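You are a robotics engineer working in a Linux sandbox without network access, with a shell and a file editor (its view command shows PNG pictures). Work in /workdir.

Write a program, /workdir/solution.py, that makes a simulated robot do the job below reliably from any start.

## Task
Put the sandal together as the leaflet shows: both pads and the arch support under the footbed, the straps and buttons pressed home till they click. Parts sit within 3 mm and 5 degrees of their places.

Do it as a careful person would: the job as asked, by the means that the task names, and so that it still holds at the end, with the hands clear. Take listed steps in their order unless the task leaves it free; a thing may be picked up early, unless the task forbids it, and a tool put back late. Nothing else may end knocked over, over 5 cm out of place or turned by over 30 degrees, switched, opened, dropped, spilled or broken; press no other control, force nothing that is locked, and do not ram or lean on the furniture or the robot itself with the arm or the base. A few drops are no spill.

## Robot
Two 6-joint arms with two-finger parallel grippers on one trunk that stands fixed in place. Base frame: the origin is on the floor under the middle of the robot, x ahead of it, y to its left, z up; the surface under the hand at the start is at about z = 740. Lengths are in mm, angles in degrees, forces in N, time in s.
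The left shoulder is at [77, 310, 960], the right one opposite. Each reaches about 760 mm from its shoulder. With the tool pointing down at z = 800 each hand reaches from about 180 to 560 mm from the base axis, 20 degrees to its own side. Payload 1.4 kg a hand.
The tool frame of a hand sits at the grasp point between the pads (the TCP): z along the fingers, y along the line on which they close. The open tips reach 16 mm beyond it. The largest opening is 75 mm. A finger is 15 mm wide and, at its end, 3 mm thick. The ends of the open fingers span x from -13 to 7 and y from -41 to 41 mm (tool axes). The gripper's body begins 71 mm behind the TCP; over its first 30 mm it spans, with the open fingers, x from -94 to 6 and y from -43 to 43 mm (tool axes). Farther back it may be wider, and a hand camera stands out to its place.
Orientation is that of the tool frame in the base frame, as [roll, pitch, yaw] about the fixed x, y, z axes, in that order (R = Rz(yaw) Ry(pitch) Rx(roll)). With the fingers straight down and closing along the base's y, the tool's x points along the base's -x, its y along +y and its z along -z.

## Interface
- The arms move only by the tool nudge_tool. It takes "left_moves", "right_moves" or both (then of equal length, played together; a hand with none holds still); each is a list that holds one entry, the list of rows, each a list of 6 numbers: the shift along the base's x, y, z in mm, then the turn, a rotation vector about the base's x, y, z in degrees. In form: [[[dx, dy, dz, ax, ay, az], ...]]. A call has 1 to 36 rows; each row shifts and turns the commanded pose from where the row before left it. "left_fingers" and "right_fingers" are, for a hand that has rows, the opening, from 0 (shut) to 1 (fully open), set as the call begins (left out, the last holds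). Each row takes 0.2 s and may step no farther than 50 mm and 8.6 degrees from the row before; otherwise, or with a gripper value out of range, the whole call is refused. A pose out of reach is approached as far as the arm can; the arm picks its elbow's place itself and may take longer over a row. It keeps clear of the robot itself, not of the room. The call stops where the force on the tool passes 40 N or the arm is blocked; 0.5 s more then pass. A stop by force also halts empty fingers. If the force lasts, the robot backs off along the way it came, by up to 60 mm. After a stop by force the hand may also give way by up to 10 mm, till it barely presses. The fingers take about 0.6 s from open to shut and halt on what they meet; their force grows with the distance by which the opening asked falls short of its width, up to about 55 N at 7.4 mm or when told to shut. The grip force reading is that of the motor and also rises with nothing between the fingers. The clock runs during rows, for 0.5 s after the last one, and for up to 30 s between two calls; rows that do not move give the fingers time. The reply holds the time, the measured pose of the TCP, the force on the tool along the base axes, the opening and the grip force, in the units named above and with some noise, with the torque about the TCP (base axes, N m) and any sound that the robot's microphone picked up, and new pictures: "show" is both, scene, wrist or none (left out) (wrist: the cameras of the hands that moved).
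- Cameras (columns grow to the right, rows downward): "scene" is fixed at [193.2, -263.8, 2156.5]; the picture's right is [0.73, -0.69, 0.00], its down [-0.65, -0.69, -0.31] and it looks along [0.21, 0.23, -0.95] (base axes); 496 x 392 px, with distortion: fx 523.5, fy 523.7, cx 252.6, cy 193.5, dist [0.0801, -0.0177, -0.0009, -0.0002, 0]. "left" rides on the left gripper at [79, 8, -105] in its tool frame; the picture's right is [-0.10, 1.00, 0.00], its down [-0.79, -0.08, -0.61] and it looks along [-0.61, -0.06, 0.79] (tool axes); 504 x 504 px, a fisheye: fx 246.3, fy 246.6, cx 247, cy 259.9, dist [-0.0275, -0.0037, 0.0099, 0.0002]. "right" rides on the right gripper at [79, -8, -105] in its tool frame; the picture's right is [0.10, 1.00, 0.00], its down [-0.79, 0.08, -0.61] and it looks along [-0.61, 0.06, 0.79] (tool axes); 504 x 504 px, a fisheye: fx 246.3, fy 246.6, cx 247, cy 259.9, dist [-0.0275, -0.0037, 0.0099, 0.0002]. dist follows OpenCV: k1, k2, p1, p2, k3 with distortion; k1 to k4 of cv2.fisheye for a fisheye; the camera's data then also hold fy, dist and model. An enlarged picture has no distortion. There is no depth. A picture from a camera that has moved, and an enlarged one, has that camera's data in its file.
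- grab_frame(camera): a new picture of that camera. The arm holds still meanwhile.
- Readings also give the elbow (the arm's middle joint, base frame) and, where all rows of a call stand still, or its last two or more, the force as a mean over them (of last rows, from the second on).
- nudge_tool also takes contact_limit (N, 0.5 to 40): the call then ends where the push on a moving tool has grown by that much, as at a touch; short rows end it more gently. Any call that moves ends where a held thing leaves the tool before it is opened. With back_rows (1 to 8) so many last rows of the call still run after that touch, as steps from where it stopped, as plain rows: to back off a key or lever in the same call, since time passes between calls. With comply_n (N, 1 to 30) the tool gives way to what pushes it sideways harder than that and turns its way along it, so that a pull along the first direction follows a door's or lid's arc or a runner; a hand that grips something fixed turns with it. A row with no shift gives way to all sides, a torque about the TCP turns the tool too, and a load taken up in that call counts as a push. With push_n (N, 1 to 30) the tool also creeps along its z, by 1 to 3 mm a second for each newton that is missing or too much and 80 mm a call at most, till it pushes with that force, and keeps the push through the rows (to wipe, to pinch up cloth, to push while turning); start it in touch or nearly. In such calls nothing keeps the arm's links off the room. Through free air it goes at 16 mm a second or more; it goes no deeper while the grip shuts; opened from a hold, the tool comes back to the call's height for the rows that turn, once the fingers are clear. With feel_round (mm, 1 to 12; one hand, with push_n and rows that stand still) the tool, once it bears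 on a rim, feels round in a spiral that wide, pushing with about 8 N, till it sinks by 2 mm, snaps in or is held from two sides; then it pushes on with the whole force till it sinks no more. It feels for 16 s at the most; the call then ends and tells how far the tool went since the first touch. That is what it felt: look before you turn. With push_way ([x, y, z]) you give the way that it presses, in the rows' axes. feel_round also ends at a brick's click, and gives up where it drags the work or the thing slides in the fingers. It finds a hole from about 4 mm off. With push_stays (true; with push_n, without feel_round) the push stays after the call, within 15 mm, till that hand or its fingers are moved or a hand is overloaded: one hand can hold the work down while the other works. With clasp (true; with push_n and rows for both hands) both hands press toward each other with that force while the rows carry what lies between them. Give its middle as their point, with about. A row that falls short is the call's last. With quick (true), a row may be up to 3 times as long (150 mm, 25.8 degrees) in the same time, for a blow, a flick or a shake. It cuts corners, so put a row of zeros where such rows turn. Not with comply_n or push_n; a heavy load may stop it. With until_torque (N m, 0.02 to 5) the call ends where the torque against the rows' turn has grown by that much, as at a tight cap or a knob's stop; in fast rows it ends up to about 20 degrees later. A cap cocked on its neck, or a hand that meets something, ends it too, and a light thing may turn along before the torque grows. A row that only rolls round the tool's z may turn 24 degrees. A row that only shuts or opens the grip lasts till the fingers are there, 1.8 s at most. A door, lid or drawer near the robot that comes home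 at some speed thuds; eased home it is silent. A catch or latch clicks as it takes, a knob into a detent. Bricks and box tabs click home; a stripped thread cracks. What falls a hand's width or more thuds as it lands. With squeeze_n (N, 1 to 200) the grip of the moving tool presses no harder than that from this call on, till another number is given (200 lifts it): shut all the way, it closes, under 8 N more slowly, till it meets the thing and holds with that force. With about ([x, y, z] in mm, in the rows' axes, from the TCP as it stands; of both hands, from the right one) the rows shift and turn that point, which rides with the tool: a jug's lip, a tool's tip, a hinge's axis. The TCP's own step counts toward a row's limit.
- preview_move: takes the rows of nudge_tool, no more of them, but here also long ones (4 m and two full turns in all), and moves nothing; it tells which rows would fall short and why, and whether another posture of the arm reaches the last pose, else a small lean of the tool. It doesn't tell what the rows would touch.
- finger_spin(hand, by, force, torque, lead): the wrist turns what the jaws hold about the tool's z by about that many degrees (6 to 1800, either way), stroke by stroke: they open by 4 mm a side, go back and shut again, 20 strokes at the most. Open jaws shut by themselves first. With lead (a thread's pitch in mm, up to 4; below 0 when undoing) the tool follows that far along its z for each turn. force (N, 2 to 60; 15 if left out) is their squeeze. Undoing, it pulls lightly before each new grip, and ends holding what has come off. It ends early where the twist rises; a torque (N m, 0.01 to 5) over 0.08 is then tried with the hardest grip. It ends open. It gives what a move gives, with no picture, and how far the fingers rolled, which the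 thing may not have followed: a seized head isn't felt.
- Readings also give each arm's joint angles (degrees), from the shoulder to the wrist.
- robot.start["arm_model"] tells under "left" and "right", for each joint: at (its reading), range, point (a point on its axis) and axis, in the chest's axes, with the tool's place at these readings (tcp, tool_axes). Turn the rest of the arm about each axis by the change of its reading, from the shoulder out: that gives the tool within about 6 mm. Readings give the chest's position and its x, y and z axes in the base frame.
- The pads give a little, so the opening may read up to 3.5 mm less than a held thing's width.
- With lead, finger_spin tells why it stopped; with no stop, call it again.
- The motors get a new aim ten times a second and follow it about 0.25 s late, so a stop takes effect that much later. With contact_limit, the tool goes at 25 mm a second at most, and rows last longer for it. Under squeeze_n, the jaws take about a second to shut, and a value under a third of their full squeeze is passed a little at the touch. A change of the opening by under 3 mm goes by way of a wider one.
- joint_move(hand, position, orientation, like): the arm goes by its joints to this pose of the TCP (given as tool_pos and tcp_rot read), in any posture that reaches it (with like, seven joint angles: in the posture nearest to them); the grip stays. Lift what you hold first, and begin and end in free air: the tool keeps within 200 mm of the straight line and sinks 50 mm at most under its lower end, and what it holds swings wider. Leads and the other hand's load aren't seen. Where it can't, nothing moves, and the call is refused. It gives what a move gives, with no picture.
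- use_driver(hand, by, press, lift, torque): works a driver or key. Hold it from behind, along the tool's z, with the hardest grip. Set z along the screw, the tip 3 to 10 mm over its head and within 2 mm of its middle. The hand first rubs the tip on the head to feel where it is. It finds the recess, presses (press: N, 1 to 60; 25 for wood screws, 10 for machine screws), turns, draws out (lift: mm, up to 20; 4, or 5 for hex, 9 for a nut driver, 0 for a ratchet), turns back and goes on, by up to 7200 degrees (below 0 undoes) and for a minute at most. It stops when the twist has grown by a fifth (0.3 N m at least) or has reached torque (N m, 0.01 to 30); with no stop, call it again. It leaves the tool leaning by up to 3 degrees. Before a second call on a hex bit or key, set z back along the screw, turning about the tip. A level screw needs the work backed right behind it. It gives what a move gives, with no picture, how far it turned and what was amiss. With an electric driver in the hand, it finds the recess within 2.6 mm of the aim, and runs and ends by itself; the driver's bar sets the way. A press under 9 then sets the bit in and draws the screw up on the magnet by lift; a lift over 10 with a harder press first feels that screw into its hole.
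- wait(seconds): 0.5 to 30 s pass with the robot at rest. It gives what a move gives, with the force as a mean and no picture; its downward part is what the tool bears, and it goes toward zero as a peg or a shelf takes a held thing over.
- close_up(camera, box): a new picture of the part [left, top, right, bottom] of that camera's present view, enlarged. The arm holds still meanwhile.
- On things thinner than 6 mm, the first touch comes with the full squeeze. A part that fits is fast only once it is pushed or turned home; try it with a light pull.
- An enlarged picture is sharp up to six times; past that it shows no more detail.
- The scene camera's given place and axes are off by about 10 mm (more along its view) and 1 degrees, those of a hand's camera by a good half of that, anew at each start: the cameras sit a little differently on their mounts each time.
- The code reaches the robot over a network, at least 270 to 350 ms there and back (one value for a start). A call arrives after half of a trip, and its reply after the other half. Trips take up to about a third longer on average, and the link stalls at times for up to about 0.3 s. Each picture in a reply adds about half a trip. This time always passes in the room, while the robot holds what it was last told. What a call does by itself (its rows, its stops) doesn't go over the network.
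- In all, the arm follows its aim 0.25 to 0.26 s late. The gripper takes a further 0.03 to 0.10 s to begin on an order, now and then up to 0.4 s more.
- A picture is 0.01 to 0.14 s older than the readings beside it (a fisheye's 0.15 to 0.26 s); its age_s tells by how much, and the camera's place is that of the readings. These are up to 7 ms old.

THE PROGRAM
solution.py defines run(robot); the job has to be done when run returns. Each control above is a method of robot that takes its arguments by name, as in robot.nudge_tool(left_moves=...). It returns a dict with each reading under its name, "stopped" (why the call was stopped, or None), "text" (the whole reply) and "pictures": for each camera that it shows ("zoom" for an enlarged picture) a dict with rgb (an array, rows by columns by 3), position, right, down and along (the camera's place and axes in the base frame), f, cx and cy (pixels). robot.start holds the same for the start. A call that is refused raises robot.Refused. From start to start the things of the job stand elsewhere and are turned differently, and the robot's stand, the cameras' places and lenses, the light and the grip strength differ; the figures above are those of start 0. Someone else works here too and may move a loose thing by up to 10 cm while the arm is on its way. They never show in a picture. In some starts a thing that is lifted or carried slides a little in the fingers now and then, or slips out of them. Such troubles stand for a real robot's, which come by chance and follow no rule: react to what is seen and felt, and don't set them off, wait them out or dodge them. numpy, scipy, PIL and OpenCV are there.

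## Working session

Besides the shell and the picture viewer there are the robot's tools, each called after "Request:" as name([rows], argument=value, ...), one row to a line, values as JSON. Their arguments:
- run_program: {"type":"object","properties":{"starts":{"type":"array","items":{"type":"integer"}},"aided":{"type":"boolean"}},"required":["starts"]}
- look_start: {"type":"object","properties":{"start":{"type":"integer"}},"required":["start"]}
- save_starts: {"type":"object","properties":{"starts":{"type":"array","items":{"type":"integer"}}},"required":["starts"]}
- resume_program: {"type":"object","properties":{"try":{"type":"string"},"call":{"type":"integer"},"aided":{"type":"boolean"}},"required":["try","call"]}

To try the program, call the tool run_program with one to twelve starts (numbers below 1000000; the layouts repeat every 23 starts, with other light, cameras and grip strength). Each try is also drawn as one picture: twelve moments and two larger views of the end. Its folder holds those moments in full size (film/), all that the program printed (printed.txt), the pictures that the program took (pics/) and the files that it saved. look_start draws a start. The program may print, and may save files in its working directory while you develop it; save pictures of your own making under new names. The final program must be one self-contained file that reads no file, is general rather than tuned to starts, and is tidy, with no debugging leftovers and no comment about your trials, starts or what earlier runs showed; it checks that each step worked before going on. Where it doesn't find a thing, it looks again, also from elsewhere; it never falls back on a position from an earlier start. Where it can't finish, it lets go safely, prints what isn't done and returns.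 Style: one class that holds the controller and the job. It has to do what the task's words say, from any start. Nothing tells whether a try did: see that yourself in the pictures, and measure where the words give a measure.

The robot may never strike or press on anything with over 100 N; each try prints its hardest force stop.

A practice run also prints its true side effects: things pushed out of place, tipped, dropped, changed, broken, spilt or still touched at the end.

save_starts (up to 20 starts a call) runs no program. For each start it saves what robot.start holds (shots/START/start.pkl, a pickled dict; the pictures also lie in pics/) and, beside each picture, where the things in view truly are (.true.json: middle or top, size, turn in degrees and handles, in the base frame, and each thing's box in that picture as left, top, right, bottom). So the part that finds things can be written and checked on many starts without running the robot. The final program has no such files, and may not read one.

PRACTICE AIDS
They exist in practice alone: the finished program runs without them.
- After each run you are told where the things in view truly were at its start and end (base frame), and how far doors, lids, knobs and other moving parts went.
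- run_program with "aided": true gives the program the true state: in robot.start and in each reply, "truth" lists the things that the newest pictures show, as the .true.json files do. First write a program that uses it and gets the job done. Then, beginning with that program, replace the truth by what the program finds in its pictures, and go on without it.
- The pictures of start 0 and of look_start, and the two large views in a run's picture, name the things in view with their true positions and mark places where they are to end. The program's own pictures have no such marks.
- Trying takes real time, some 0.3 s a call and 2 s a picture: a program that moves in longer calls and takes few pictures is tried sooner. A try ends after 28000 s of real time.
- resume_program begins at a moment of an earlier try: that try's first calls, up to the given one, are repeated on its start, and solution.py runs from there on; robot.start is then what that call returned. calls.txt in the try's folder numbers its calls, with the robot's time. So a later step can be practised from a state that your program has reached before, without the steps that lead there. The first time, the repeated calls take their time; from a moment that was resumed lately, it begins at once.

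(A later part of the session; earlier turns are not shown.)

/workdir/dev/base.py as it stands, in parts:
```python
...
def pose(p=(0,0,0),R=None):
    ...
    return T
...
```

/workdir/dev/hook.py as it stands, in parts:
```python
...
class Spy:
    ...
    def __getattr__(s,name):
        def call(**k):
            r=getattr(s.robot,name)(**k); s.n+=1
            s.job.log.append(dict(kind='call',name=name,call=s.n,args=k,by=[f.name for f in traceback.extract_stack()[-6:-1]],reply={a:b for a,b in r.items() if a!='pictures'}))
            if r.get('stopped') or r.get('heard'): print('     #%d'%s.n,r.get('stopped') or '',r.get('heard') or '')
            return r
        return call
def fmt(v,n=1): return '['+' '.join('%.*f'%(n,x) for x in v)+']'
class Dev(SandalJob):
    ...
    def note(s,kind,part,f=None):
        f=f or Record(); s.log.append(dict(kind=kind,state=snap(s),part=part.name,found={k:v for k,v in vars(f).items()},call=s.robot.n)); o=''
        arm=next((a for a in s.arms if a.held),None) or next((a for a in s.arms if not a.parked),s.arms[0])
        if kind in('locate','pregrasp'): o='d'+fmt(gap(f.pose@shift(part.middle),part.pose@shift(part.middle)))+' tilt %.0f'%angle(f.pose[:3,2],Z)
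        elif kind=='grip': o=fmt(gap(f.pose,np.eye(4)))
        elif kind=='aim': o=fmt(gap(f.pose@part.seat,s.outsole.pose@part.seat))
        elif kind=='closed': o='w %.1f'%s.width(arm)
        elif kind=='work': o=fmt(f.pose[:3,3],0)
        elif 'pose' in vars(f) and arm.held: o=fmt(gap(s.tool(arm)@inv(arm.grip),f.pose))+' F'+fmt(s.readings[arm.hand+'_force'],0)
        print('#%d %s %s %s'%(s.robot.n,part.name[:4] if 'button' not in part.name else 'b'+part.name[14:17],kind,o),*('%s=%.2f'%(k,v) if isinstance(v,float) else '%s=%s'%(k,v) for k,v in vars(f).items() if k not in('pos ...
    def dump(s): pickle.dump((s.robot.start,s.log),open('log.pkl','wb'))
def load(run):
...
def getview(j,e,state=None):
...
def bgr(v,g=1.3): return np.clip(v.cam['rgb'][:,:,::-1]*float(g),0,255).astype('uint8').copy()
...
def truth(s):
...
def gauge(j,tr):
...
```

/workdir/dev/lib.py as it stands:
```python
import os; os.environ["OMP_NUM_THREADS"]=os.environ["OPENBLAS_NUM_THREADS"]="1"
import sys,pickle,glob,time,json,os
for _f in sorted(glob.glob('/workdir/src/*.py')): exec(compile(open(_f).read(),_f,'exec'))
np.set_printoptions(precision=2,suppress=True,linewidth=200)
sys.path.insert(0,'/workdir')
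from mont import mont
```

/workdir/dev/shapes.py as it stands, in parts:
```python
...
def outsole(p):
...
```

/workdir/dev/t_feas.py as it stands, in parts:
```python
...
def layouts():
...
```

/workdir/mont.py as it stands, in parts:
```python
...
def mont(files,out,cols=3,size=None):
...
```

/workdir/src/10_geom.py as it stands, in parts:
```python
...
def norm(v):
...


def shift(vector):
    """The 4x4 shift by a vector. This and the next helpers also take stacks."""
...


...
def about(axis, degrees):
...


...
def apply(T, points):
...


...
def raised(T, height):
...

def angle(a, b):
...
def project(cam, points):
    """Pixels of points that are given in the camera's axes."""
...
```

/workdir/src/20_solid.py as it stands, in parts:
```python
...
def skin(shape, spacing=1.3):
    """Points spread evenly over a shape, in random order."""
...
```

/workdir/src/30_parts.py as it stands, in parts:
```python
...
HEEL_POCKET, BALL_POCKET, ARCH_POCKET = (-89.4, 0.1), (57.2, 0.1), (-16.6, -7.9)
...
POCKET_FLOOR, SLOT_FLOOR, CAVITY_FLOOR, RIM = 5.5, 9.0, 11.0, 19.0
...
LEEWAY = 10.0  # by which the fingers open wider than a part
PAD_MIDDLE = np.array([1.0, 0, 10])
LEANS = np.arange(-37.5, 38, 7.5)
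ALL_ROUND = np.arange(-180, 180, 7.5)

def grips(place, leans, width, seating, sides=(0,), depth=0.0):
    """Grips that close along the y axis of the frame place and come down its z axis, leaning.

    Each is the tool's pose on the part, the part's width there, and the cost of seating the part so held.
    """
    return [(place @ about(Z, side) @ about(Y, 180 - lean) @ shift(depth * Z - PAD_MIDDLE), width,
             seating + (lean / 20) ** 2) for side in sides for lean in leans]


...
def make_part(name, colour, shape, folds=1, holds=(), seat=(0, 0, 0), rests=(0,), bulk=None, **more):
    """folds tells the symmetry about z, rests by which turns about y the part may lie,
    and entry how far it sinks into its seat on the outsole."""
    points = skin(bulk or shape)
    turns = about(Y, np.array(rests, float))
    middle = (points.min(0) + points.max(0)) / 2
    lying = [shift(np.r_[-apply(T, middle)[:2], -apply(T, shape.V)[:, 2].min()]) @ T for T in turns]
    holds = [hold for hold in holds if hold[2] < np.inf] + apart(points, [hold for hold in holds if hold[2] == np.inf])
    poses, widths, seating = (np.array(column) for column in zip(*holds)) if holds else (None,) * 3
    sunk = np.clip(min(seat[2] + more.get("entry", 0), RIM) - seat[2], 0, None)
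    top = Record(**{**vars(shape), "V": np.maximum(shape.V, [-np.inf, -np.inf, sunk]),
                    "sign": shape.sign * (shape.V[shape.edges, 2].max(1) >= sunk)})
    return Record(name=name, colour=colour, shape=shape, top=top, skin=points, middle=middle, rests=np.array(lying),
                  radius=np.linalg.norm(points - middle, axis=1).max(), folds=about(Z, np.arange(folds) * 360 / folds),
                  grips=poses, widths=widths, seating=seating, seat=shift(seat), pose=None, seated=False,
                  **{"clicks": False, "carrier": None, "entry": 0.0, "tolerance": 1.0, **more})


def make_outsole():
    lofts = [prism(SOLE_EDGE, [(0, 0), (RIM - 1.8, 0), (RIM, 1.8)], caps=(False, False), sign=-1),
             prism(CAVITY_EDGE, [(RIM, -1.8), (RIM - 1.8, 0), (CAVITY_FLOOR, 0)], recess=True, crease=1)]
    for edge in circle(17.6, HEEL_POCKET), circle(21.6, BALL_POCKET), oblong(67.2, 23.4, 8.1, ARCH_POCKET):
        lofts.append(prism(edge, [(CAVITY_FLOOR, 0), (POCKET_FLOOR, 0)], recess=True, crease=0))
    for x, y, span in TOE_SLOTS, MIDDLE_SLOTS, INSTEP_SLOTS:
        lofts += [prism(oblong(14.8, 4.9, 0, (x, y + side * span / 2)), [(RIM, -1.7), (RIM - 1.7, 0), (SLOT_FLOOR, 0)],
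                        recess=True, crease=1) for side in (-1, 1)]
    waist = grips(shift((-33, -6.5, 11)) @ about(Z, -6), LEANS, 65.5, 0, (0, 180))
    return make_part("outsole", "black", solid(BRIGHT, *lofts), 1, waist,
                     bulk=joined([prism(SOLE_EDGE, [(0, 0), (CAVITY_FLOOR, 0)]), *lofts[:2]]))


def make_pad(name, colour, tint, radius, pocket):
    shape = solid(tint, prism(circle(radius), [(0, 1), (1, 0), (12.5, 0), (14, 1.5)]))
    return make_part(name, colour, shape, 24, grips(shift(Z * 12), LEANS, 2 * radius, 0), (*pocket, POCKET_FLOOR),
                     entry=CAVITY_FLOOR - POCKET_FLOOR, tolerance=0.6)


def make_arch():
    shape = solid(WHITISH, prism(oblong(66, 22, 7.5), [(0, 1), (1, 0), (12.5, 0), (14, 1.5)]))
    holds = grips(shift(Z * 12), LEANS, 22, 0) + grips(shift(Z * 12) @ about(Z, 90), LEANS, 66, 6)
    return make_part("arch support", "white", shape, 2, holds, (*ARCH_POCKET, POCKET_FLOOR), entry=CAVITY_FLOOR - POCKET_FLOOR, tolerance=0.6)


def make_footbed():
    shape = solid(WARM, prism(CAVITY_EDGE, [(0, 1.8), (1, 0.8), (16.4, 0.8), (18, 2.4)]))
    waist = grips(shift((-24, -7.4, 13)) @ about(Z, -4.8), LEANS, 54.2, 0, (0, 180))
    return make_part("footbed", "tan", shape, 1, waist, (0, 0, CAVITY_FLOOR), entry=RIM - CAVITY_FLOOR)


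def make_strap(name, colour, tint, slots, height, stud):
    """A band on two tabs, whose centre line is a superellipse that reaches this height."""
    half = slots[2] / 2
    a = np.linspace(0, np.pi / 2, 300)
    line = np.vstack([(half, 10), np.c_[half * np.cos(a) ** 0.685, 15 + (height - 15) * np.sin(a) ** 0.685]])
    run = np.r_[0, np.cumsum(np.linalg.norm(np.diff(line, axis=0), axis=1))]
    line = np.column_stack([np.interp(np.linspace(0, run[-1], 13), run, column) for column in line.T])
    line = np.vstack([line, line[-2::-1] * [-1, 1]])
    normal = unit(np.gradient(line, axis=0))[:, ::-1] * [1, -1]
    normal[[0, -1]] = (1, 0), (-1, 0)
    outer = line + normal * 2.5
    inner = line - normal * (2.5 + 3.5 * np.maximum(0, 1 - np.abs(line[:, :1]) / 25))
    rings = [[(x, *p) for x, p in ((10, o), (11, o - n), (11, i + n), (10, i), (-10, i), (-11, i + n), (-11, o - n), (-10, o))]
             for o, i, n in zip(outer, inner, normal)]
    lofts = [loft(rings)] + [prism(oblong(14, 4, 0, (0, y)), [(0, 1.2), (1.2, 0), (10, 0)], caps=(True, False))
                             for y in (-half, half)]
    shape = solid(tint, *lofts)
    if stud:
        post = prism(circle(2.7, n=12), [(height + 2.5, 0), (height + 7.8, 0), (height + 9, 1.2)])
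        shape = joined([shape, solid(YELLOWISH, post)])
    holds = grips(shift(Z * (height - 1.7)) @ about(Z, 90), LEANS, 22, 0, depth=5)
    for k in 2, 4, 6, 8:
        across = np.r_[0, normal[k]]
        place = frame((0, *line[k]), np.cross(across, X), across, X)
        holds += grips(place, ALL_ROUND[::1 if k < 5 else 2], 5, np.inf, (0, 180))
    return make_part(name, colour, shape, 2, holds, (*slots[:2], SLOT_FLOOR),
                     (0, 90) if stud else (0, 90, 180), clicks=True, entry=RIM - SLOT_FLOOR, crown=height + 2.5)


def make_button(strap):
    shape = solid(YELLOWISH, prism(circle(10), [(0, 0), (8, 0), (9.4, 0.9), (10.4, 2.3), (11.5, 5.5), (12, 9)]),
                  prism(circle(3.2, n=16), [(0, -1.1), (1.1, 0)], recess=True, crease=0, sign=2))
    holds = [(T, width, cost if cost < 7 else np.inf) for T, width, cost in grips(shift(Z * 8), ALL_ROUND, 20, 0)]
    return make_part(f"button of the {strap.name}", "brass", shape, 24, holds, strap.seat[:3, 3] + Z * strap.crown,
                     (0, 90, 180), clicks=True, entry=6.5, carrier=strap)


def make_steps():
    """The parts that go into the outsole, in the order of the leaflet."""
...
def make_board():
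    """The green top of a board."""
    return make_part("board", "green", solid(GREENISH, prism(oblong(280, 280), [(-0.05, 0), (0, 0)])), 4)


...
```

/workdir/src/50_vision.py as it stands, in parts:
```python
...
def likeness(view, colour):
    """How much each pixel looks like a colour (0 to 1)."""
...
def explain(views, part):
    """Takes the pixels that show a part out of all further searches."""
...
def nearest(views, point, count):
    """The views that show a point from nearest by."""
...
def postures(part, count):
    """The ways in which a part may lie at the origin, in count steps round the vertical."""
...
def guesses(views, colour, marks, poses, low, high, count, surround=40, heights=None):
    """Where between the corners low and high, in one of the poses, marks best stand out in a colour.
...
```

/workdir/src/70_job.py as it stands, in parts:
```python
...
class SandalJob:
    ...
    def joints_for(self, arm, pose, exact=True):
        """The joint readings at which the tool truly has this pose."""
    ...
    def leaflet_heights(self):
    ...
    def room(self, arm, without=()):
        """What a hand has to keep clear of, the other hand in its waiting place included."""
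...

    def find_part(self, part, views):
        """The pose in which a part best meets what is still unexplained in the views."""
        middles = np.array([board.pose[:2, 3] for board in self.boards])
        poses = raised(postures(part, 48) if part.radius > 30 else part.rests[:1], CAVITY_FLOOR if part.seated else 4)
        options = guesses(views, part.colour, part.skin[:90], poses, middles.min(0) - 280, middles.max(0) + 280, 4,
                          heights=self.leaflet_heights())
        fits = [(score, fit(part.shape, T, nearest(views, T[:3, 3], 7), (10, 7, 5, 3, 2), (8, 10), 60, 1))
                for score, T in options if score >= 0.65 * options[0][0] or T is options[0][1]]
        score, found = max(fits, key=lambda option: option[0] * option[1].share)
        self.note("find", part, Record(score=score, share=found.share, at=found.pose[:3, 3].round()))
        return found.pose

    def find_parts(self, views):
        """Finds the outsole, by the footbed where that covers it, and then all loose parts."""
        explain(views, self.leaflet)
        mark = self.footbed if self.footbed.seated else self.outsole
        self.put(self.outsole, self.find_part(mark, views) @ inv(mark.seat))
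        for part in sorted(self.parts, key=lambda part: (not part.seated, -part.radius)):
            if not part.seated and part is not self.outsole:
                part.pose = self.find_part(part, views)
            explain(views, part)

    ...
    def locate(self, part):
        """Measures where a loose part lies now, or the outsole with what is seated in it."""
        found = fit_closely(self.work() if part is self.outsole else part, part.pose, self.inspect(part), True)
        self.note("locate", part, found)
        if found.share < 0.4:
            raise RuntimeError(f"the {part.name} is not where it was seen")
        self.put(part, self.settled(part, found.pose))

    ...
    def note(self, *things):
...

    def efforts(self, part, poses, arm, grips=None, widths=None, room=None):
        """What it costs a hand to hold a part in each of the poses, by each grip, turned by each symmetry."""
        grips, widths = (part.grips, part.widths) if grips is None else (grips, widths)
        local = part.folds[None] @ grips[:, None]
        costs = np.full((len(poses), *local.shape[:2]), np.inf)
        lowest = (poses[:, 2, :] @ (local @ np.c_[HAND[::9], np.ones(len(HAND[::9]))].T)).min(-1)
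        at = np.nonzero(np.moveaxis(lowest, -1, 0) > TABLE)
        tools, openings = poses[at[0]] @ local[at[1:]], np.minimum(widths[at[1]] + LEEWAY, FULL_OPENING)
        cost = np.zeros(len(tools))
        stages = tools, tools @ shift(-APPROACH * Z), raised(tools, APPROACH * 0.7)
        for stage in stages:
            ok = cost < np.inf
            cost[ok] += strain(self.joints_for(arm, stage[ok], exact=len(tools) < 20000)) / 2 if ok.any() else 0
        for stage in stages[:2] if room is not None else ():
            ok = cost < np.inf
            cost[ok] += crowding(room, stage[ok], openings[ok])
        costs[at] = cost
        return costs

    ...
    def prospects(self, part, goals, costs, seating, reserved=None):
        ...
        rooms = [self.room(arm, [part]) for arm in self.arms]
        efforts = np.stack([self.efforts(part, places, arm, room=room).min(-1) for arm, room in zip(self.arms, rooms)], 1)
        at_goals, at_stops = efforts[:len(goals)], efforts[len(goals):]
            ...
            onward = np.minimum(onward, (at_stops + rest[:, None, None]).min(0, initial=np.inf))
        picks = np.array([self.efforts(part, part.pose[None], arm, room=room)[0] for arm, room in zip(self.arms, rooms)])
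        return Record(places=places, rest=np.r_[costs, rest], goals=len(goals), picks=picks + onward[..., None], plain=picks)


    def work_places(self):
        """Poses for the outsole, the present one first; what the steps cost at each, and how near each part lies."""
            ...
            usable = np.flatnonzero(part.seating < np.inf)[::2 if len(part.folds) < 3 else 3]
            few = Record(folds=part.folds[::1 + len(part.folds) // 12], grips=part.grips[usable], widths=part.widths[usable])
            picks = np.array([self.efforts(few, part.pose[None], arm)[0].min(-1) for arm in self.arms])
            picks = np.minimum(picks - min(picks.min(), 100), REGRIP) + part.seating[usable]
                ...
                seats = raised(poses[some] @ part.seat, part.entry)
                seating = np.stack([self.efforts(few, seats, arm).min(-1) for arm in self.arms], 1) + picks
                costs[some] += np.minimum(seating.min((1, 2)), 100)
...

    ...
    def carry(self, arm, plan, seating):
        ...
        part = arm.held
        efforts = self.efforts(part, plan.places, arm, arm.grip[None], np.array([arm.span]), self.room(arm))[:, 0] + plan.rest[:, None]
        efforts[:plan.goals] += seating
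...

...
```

View /workdir/pics/a.png

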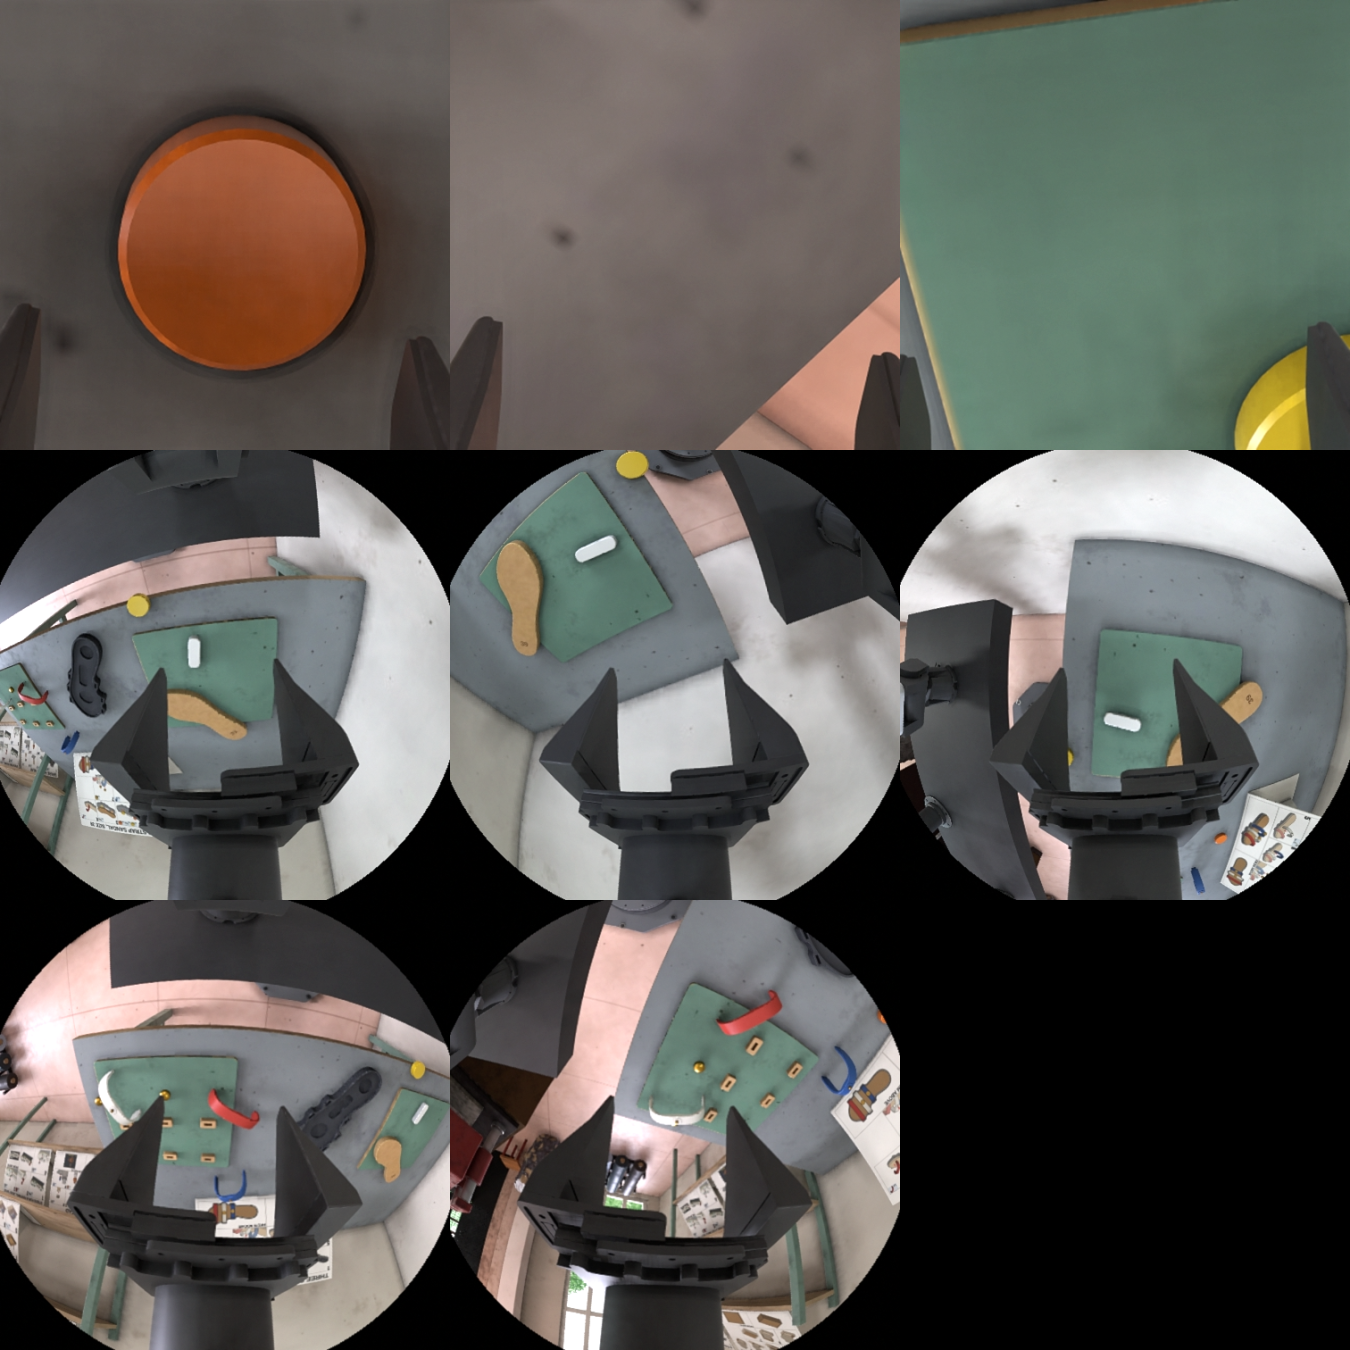

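```bash
cd /workdir; cat > dev/t_rs.py <<'E'
exec(open('/workdir/dev/hook.py').read())
def rounds(run):
    j,log=load(run); vs=[e for e in log if e['kind']=='view' and 'look_round' in e['by'] and e['cam'].get('model')=='fisheye']
    sur=[e for e in log if e['kind']=='survey'][0]
    for k in range(0,len(vs)-15,16):
        st=sur['state'] if k==0 else vs[k]['state']
        views=[getview(j,e,st) for e in vs[k:k+16]]
        yield j,views
if __name__=='__main__':
  j,views=next(rounds('020_start166')); part=j.steps[5]; tr=truth(166); W=gauge(j,tr); t=[t for t in tr if 'middle' in t['name']][0]
  explain(views,j.leaflet)
  T=shift(t['c']*[1,1,0]+[0,0,749])@about(Z,t['y']); ims=[]
  print(t['c'],[a.grey for a in j.arms])
  for v in nearest(views,T[:3,3],6):
    u=project(v.cam,apply(inv(v.pose),t['c']))[0]; a=bgr(v,1); l=cv2.cvtColor(np.uint8(likeness(v,'white')*255*(0.3+0.7*v.unexplained)),cv2.COLOR_GRAY2BGR)
    for im in a,l: ims.append(cv2.getRectSubPix(im,(160,160),tuple(map(float,u))))
  mont(ims,'/workdir/pics/a.png',4,320)
  middles = np.array([board.pose[:2, 3] for board in j.boards]); poses = raised(postures(part, 48), 4)
  for sc,G in guesses(views, part.colour, part.skin[:90], poses, middles.min(0) - 280, middles.max(0) + 280, 10, heights=j.leaflet_heights()):
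    f=fit(part.shape, G, nearest(views, G[:3, 3], 7), (10, 7, 5, 3, 2), (8, 10), 60, 1); print('%.2f %.2f'%(sc,f.share),f.hits.round(),f.pose[:3,3].round(),round(angle(f.pose[:3,2],Z)))
E
python dev/t_rs.py
```

```text
[ 363.1  -489.54  785.05] [array([104., 112., 118.]), array([108., 110., 114.])]
0.33 0.13 37.0 [ 325. -513.  758.] 99
0.30 0.08 13.0 [179. 398. 748.] 2
0.26 0.18 55.0 [346. 175. 754.] 88
0.26 0.11 40.0 [355. 294. 760.] 100
0.26 0.04 6.0 [163. 479. 743.] 3
0.25 0.31 83.0 [ 687. -671.  754.] 96
0.25 0.06 13.0 [ 265. -456.  739.] 4
0.22 0.03 6.0 [178. 328. 747.] 4
0.21 0.59 195.0 [ 361. -488.  752.] 5
0.19 0.11 23.0 [ 631. -575.  742.] 4
```

View /workdir/pics/a.png

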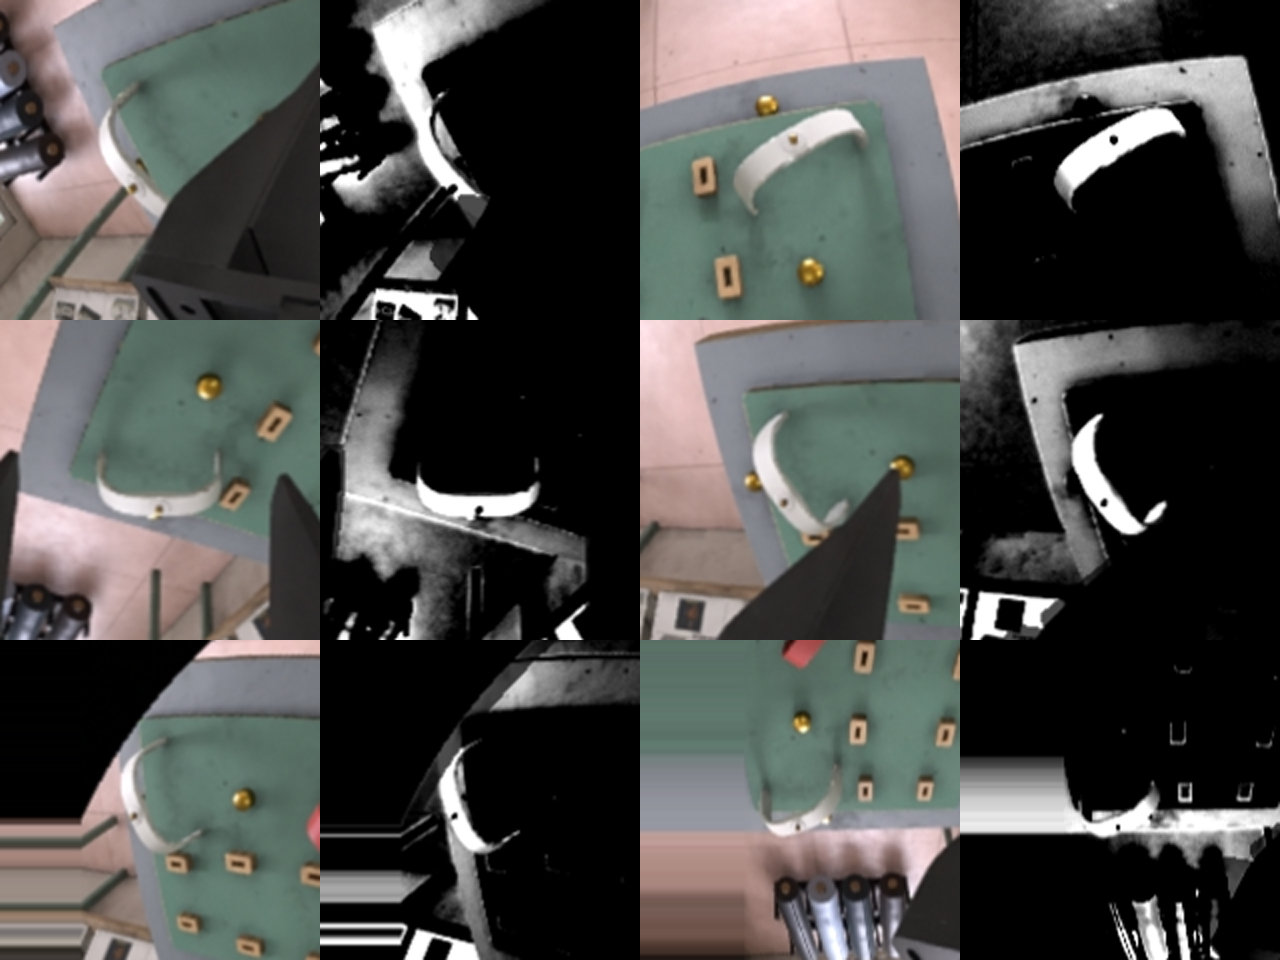

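```bash
cd /workdir; cat > dev/ed.py <<'E'
class Ed:
    def __init__(s,p): s.p='/workdir/'+p; s.s=open(s.p).read()
    def sub(s,a,b):
        assert s.s.count(a)>=1,a
        s.s=s.s.replace(a,b); return s
    def cut(s,a,b,new):
        i=s.s.index(a); k=s.s.index(b,i+1) if b else len(s.s); s.s=s.s[:i]+new+s.s[k:]; return s
    def save(s): open(s.p,'w').write(s.s)
E
python - <<'E'
exec(open('/workdir/dev/ed.py').read())
e=Ed('src/70_job.py')
e.cut('    def find_part(self','    def find_parts(','''    def find_part(self, part, views):
        """The pose in which a part best meets what is still unexplained in the views."""
        middles = np.array([board.pose[:2, 3] for board in self.boards])
        poses = raised(postures(part, 48) if part.radius > 30 else part.rests[:1], CAVITY_FLOOR if part.seated else 4)
        options = guesses(views, part.colour, part.skin[:90], poses, middles.min(0) - 280, middles.max(0) + 280, 14,
                          heights=self.leaflet_heights())
        best = -np.inf, options[0][1]
        for score, T in options:
            if np.sqrt(max(score, 0)) * 0.85 > best[0]:
                found = fit(part.shape, T, nearest(views, T[:3, 3], 7), (10, 7, 5, 3, 2), (8, 10), 60, 1)
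                doubts = sum(norm(apply(found.pose, part.middle) - place) < 25 for place in part.missed)
                best = max(best, (np.sqrt(max(score, 0)) * found.share * 0.6 ** doubts, found.pose), key=lambda option: option[0])
        self.note("find", part, Record(score=best[0], at=best[1][:3, 3].round()))
        return best[1]

''')
e.sub('''        if found.share < 0.4:
            raise''','''        if found.share < 0.4:
            part.missed.append(apply(part.pose, part.middle))
            raise''')
e.save()
e=Ed('src/30_parts.py')
e.sub('pose=None, seated=False,','pose=None, seated=False, missed=[],')
e.sub('[(-0.05, 0), (0, 0)]','[(-3.55, 0), (-3.5, 0)]')
e.save()
e=Ed('dev/hook.py')
e.sub("        print('#%d %s %s %s'","        say('#%d %s %s %s'").sub("print('     #%d'","say('     #%d'")
e.sub("def fmt(","def say(*a): print(*a,file=open('notes.txt','a'))\ndef fmt(")
e.save()
E
cat > dev/t_x.py <<'E'
exec(open('/workdir/dev/t_rs.py').read().split("if __name__")[0])
for s in map(int,sys.argv[1:]):
  for n,(j,views) in enumerate(rounds('020_start%d'%s)):
    t0=time.process_time(); out=[]; j.note=lambda k,p,f:out.append('%s %.2f %s'%(p.name[:4],f.score,fmt(f.at[:2],0)))
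    j.find_parts(views); print(s,n,'%.0fs'%(time.process_time()-t0),' '.join(o for o in out if o[:4] in('midd','arch','butt','outs')))
E
python dev/t_x.py 162 166 168 > o1.txt & python dev/t_x.py 165 163 > o2.txt; wait; cat o1.txt o2.txt
```

```text
162 0 7s outs 0.43 [538 -192] midd 0.48 [358 -549] arch 0.44 [399 -101] butt 0.44 [213 -570] butt 0.33 [255 -547]
162 1 6s outs 0.43 [538 -191] midd 0.45 [358 -549] arch 0.47 [399 -101] butt 0.41 [213 -569] butt 0.33 [255 -545]
162 2 6s outs 0.43 [538 -191] midd 0.45 [358 -547] arch 0.46 [399 -101] butt 0.43 [213 -568] butt 0.31 [255 -544]
162 3 6s outs 0.37 [538 -191] midd 0.44 [358 -548] butt 0.43 [214 -569] butt 0.31 [254 -545]
166 0 7s outs 0.44 [394 -45] midd 0.27 [361 -488] arch 0.57 [360 242] butt 0.44 [369 -407] butt 0.18 [388 -565]
166 1 8s outs 0.44 [376 -15] midd 0.17 [369 -501] arch 0.56 [360 242] butt 0.43 [370 -408] butt 0.20 [388 -567]
166 2 8s outs 0.44 [375 -15] midd 0.18 [369 -503] arch 0.55 [360 241] butt 0.40 [370 -408] butt 0.22 [388 -567]
166 3 9s outs 0.34 [375 -15] midd 0.18 [368 -501] butt 0.41 [370 -407] butt 0.24 [389 -567]
168 0 7s outs 0.34 [550 -167] midd 0.46 [378 -198] arch 0.58 [371 240] butt 0.29 [549 -520] butt 0.26 [555 -615]
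165 0 6s outs 0.43 [466 -170] midd 0.40 [341 -371] arch 0.39 [328 106] butt 0.38 [419 -498] butt 0.38 [285 -551]
165 1 7s outs 0.45 [450 -157] midd 0.42 [341 -371] arch 0.38 [327 107] butt 0.41 [420 -498] butt 0.36 [286 -553]
165 2 6s outs 0.42 [408 -131] midd 0.39 [341 -371] arch 0.41 [328 107] butt 0.39 [420 -498] butt 0.33 [285 -552]
165 3 7s outs 0.36 [350 -109] midd 0.38 [341 -371] arch 0.38 [365 -118] butt 0.41 [420 -498] butt 0.29 [284 -552]
163 0 5s outs 0.38 [591 -195] midd 0.63 [323 -252] arch 0.65 [494 263] butt 0.50 [394 -251] butt 0.44 [511 -369]
163 1 7s outs 0.44 [474 -107] midd 0.61 [323 -252] arch 0.65 [494 263] butt 0.51 [394 -251] butt 0.47 [511 -370]
163 2 6s midd 0.64 [323 -252] butt 0.50 [394 -251] butt 0.47 [512 -370]
163 3 5s midd 0.61 [323 -252] butt 0.48 [394 -252] butt 0.46 [512 -370]
```

```bash
cd /workdir; python - <<'E'
exec(open('/workdir/dev/ed.py').read())
e=Ed('src/30_parts.py')
e.cut('def grips(','def make_outsole(','''def grips(place, leans, width, seating=0.0, sides=(0,), depth=0.0, skews=(0, 0)):
    """Grips that close along the y axis of the frame place and come down its z axis, leaning.

    width is the part's there, and seating the cost of seating the part so held. The hand may come
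    askew, turned about z and x by up to skews; the part then comes round as the fingers shut.
    """
    yaws, tilts = (np.unique(np.linspace(-limit, limit, 7)) for limit in skews)
    slants = [(about(Z, yaw) @ about(X, tilt), (yaw / 8) ** 2 + (tilt / (0.4 * skews[1] + 1)) ** 2) for yaw in yaws for tilt in tilts]
    tools = [(about(Z, side) @ about(Y, 180 - lean) @ shift(depth * Z - PAD_MIDDLE), lean) for side in sides for lean in leans]
    return [Record(pose=place @ tool, width=width, seating=seating + (lean / 20) ** 2,
                   ways=[(place @ slant @ tool, cost + 4 * (cost > 1e-6)) for slant, cost in slants]) for tool, lean in tools]


def ways_to_grip(points, holds):
    """How a hand may come to each of the holds, centred on the part's points between its fingers and clear of all others."""
    tree, out = cKDTree(points), []
    for k, hold in enumerate(holds):
        for T, cost in hold.ways:
            x, y, z = apply(inv(T), points).T
            y = y[(z < 17) & (x < 9.5) & (x > 0.86 * z - 18) & (np.abs(y) < hold.width / 2 + 22)]
            T, opening = T @ shift(Y * (y.max() + y.min()) / 2), min(np.ptp(y) + LEEWAY, FULL_OPENING)
            hand = np.vstack([apply(T @ shift(-Z * back), HAND + OPENS * opening) for back in (0, 6, 15)])
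            if opening - np.ptp(y) > 5.5 and tree.query(hand, distance_upper_bound=5)[0].min() > 2.5:
                out.append((k, T, opening, cost + (LEEWAY - opening + np.ptp(y)) ** 2 / 4))
    return out


def make_part(name, colour, shape, folds=1, holds=(), seat=(0, 0, 0), entry=0.0, rests=(0,), bulk=None, **more):
    """folds tells the symmetry about z, entry how far the part sinks into its seat on the outsole,
    and rests by which turns about y it may lie. Its top is what shows of it when it is seated."""
    points = skin(bulk or shape)
    middle = (points.min(0) + points.max(0)) / 2
    lying = [shift(np.r_[-apply(T, middle)[:2], -apply(T, shape.V)[:, 2].min()]) @ T for T in about(Y, np.array(rests, float))]
    sunk = max(min(entry, RIM - seat[2]), 0)
    top = Record(**{**vars(shape), "V": np.maximum(shape.V, [-np.inf, -np.inf, sunk]),
                    "sign": shape.sign * (shape.V[shape.edges, 2].max(1) >= sunk)})
    part = Record(name=name, colour=colour, shape=shape, top=top, skin=points, middle=middle, rests=np.array(lying),
                  radius=np.linalg.norm(points - middle, axis=1).max(), folds=about(Z, np.arange(folds) * 360 / folds),
                  seat=shift(seat), entry=entry, pose=None, seated=False, missed=[], **{"clicks": False, "tolerance": 1.0, **more})
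    if holds:
        numbers, poses, openings, costs = map(np.array, zip(*ways_to_grip(points, holds)))
        used, numbers = np.unique(numbers, return_inverse=True)
        part.grips, part.widths, part.seating = (np.array([getattr(holds[k], key) for k in used]) for key in ("pose", "width", "seating"))
        part.ways = Record(grip=numbers, poses=poses, openings=openings, costs=costs)
    return part


''')
e.sub('''    waist = grips(shift((-33, -6.5, 11)) @ about(Z, -6), LEANS, 65.5, 0, (0, 180))
''','''    waist = [hold for x in (-33, -40) for hold in grips(shift((x, -6, 11)) @ about(Z, -6), LEANS, 66, 0, (0, 180), skews=(6, 6))]
''')
e.sub('''grips(shift(Z * 12), LEANS, 2 * radius, 0), (*pocket, POCKET_FLOOR),
                     entry=CAVITY''','''grips(shift(Z * 12.5), LEANS, 2 * radius), (*pocket, POCKET_FLOOR),
                     CAVITY''')
e.sub('grips(shift(Z * 12), LEANS, 22, 0) + grips(shift(Z * 12) @ about(Z, 90), LEANS, 66, 6)','grips(shift(Z * 13), LEANS, 22, skews=(27, 18)) + grips(shift(Z * 12.5) @ about(Z, 90), LEANS, 66, 6)')
e.sub('(*ARCH_POCKET, POCKET_FLOOR), entry=','(*ARCH_POCKET, POCKET_FLOOR), ')
e.sub('LEANS, 54.2, 0, (0, 180))','LEANS, 54.2, 0, (0, 180), skews=(27, 9))').sub('shift((-24, -7.4, 13))','shift((-24, -7.4, 14))').sub('(0, 0, CAVITY_FLOOR), entry=','(0, 0, CAVITY_FLOOR), ')
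e.sub('LEANS, 22, 0, depth=5)','LEANS, 22, depth=5, skews=(27, 33))')
e.sub('''(*slots[:2], SLOT_FLOOR),
                     (0, 90) if stud else (0, 90, 180), clicks=True, entry=RIM - SLOT_FLOOR, crown''','''(*slots[:2], SLOT_FLOOR), RIM - SLOT_FLOOR,
                     (0, 90) if stud else (0, 90, 180), clicks=True, crown''')
e.sub('''    holds = [(T, width, cost if cost < 7 else np.inf) for T, width, cost in grips(shift(Z * 8), ALL_ROUND, 20, 0)]
''','''    holds = grips(shift(Z * 8), ALL_ROUND[np.abs(ALL_ROUND) < 50], 20) + grips(shift(Z * 8), ALL_ROUND[np.abs(ALL_ROUND) > 50], 20, np.inf)
''')
e.sub('''                     (0, 90, 180), clicks=True, entry=6.5, carrier=strap)''','''                     6.5, (0, 90, 180), clicks=True)''')
e.save()
e=Ed('src/70_job.py')
e.cut('    def efforts(','        local =','''    def efforts(self, part, poses, arm, grips, openings, room=None):
        """What it costs a hand to hold a part in each of the poses, by each grip, turned by each symmetry."""
''')
e.sub('np.minimum(widths[at[1]] + LEEWAY, FULL_OPENING)','np.minimum(openings[at[1]], FULL_OPENING)')
e.sub('self.efforts(part, places, arm, room=room)','self.efforts(part, places, arm, part.grips, part.widths + LEEWAY, room)')
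e.cut('        picks = np.array([self.efforts(part, part.pose','    def work_places(','''        ways = part.ways
        picks = np.array([self.efforts(part, part.pose[None], arm, ways.poses, ways.openings, room)[0] for arm, room in zip(self.arms, rooms)])
        return Record(places=places, rest=np.r_[costs, rest], goals=len(goals), picks=picks + (onward[:, ways.grip] + ways.costs)[..., None])

''')
e.sub('''few = Record(folds=part.folds[::1 + len(part.folds) // 12], grips=part.grips[usable], widths=part.widths[usable])''','''few, grips = Record(folds=part.folds[::1 + len(part.folds) // 12]), (part.grips[usable], part.widths[usable])''')
e.sub('self.efforts(few, part.pose[None], arm)','self.efforts(few, part.pose[None], arm, *grips)').sub('self.efforts(few, seats, arm)','self.efforts(few, seats, arm, *grips)')
e.sub('np.array([arm.span])','np.array([arm.span + LEEWAY])')
e.save()
E
cat > dev/t_pk.py <<'E'
exec(open('/workdir/dev/t_feas.py').read().split("if __name__")[0])
if __name__=='__main__':
  print([(p.name[:4],len(p.grips),len(p.ways.grip),int((p.ways.costs<4).sum())) for p in j.parts])
  print([ (k,round(o),round(c,1)) for k,o,c in zip(j.outsole.ways.grip.tolist(),j.outsole.ways.openings.tolist(),j.outsole.ways.costs.tolist()) if c<4])
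  for s in layouts():
    out=[]
    for p in j.parts:
        w=p.ways; E=np.array([j.efforts(p,p.pose[None],a,w.poses,w.openings,j.room(a,[p]))[0].min(-1) for a in j.arms])+w.costs
        if E.min()>6:
            h,k=np.unravel_index(E.argmin(),E.shape); c=apply(p.pose,p.middle); r=min(norm((a.base[:3,3]-c)[:2]) for a in j.arms)
            out.append('%s r%d %.0f (skew %.0f%s)'%(p.name[:4],r,E.min(),w.costs[k],' pinch' if p.seating[w.grip[k]]==np.inf else ''))
    if out: print(s,'; '.join(out))
E
time python dev/t_pk.py
```

```text
[('outs', 25, 520, 14), ('heel', 11, 11, 11), ('arch', 22, 550, 22), ('ball', 11, 11, 11), ('foot', 21, 604, 21), ('toe ', 182, 706, 182), ('midd', 188, 712, 188), ('inst', 205, 733, 205), ('butt', 48, 48, 48), ('butt', 48, 48, 48)]
[(2, 75, 3.4), (3, 75, 3.0), (6, 75, 3.8), (7, 75, 3.8), (12, 75, 2.6), (13, 75, 2.5), (14, 75, 2.6), (15, 75, 3.3), (16, 75, 3.7), (20, 75, 3.7), (21, 75, 3.3), (22, 75, 2.5), (23, 75, 2.1), (24, 75, 2.4)]
0 outs r600 18 (skew 11)
2 toe  r626 6 (skew 6)
5 butt r418 7 (skew 0)
9 foot r580 inf (skew 7)
10 foot r608 12 (skew 9)
11 toe  r618 6 (skew 6); butt r642 8 (skew 0)
12 outs r637 inf (skew 9)
14 midd r632 9 (skew 9)
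16 outs r629 inf (skew 9)
17 arch r579 9 (skew 6)
18 outs r603 9 (skew 8); foot r560 7 (skew 7)
20 butt r149 inf (skew 0)
real	0m58.243s
user	0m51.071s
sys	0m5.481s
```

```bash
cd /workdir; python - <<'E'
exec(open('/workdir/dev/ed.py').read())
e=Ed('src/30_parts.py')
e.sub('skews=(0, 0)):','skews=(0, 0), rise=0.0):')
e.sub('''the part then comes round as the fingers shut.
''','''the part then comes round as the fingers shut.
    Tilted about x, the hand stays higher by rise for each degree.
''')
e.sub('slants = [(about(Z, yaw) @ about(X, tilt), (yaw','slants = [(raised(about(Z, yaw) @ about(X, tilt), rise * abs(tilt)), (yaw')
e.sub('< 50], 20) +','< 50], 20, skews=(0, 27), rise=0.2) +')
e.save()
E
cat > dev/t_x.py <<'E'
exec(open('/workdir/dev/t_feas.py').read().split("if __name__")[0])
t0=time.process_time(); make_steps(); make_outsole(); print(time.process_time()-t0)
for s in layouts():
  if s==20:
    for p in j.parts[-2:]:
        print(apply(p.pose,p.middle),angle(p.pose[:3,2],Z)); w=p.ways
        for a in j.arms:
            for room in None,j.room(a,[p]):
                E=j.efforts(p,p.pose[None],a,w.poses,w.openings,room)[0]+w.costs[:,None]; k,f=np.unravel_index(E.argmin(),E.shape); T=p.pose@p.folds[f]@w.poses[k]
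                print(a.hand,room is not None,E.min().round(1),w.costs[k].round(1),T[:3,2].round(2),T[:3,0].round(2),j.joints_for(a,T).round())
print([(t['name'],t['centre'],t['tilt']) for t in truth(20)])
E
python dev/t_x.py; ls shots/20/pics
```

```text
5.208481044000001
[ 183.24 -384.61  750.51] 7.300539644294012
left False 17.0 9.2 [ 0.26 -0.58 -0.77] [ 0.88 -0.17  0.43] [-85.  83.  20.  40. -13. 113.]
left True inf 9.2 [-0.78 -0.3  -0.55] [-0.63  0.29  0.72] [-65.  96.  -0.  92.  57. -58.]
right False 0.0 0.0 [ 0.21  0.56 -0.8 ] [0.46 0.66 0.59] [-74.  37. 124.  48. -20.  42.]
right True 19.6 6.3 [-0.18 -0.35 -0.92] [-0.84 -0.43  0.33] [ -0.  20. 138.  31.  20. -29.]
[ 475.64 -398.13  754.19] 6.004135798274256
left False inf 9.2 [-0.77 -0.3  -0.57] [-0.64  0.31  0.71] [-48.  95.  -0. 115.  51. -28.]
left True inf 9.2 [-0.77 -0.3  -0.57] [-0.64  0.31  0.71] [-48.  95.  -0. 115.  51. -28.]
right False 0.0 0.0 [-0.08 -0.58 -0.81] [ 0.05 -0.81  0.58] [  6.  58.  71.  59.  35. -84.]
right True 0.1 0.0 [-0.1   0.03 -0.99] [0.27 0.96 0.  ] [-19.  52.  66.  66.  -0.  85.]
[('sandal outsole', [446.0, -59.0, 749.0], 0), ('heel pad', [288.0, -27.0, 747.0], 0), ('ball pad', [446.0, 306.0, 756.0], 0), ('arch support', [474.0, 227.0, 751.0], 29), ('footbed', [345.0, 303.0, 758.0], 0), ('instep strap', [255.0, -410.0, 792.0], 0), ('middle strap', [506.0, -272.0, 776.0], 0), ('toe strap', [268.0, -236.0, 771.0], 5), ('strap button', [485.0, -392.0, 751.0], 40), ('strap button', [190.0, -383.0, 751.0], 39), ('strap board', [338.0, -362.0, 750.0], 0), ('footbed board', [320.0, 303.0, 744.0], 0), ('sandal leaflet', [660.0, -33.0, 873.0], 0)]
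000_left.json
000_left.png
000_left.true.json
000_right.json
000_right.png
000_right.true.json
000_scene.json
000_scene.png
000_scene.true.json
```

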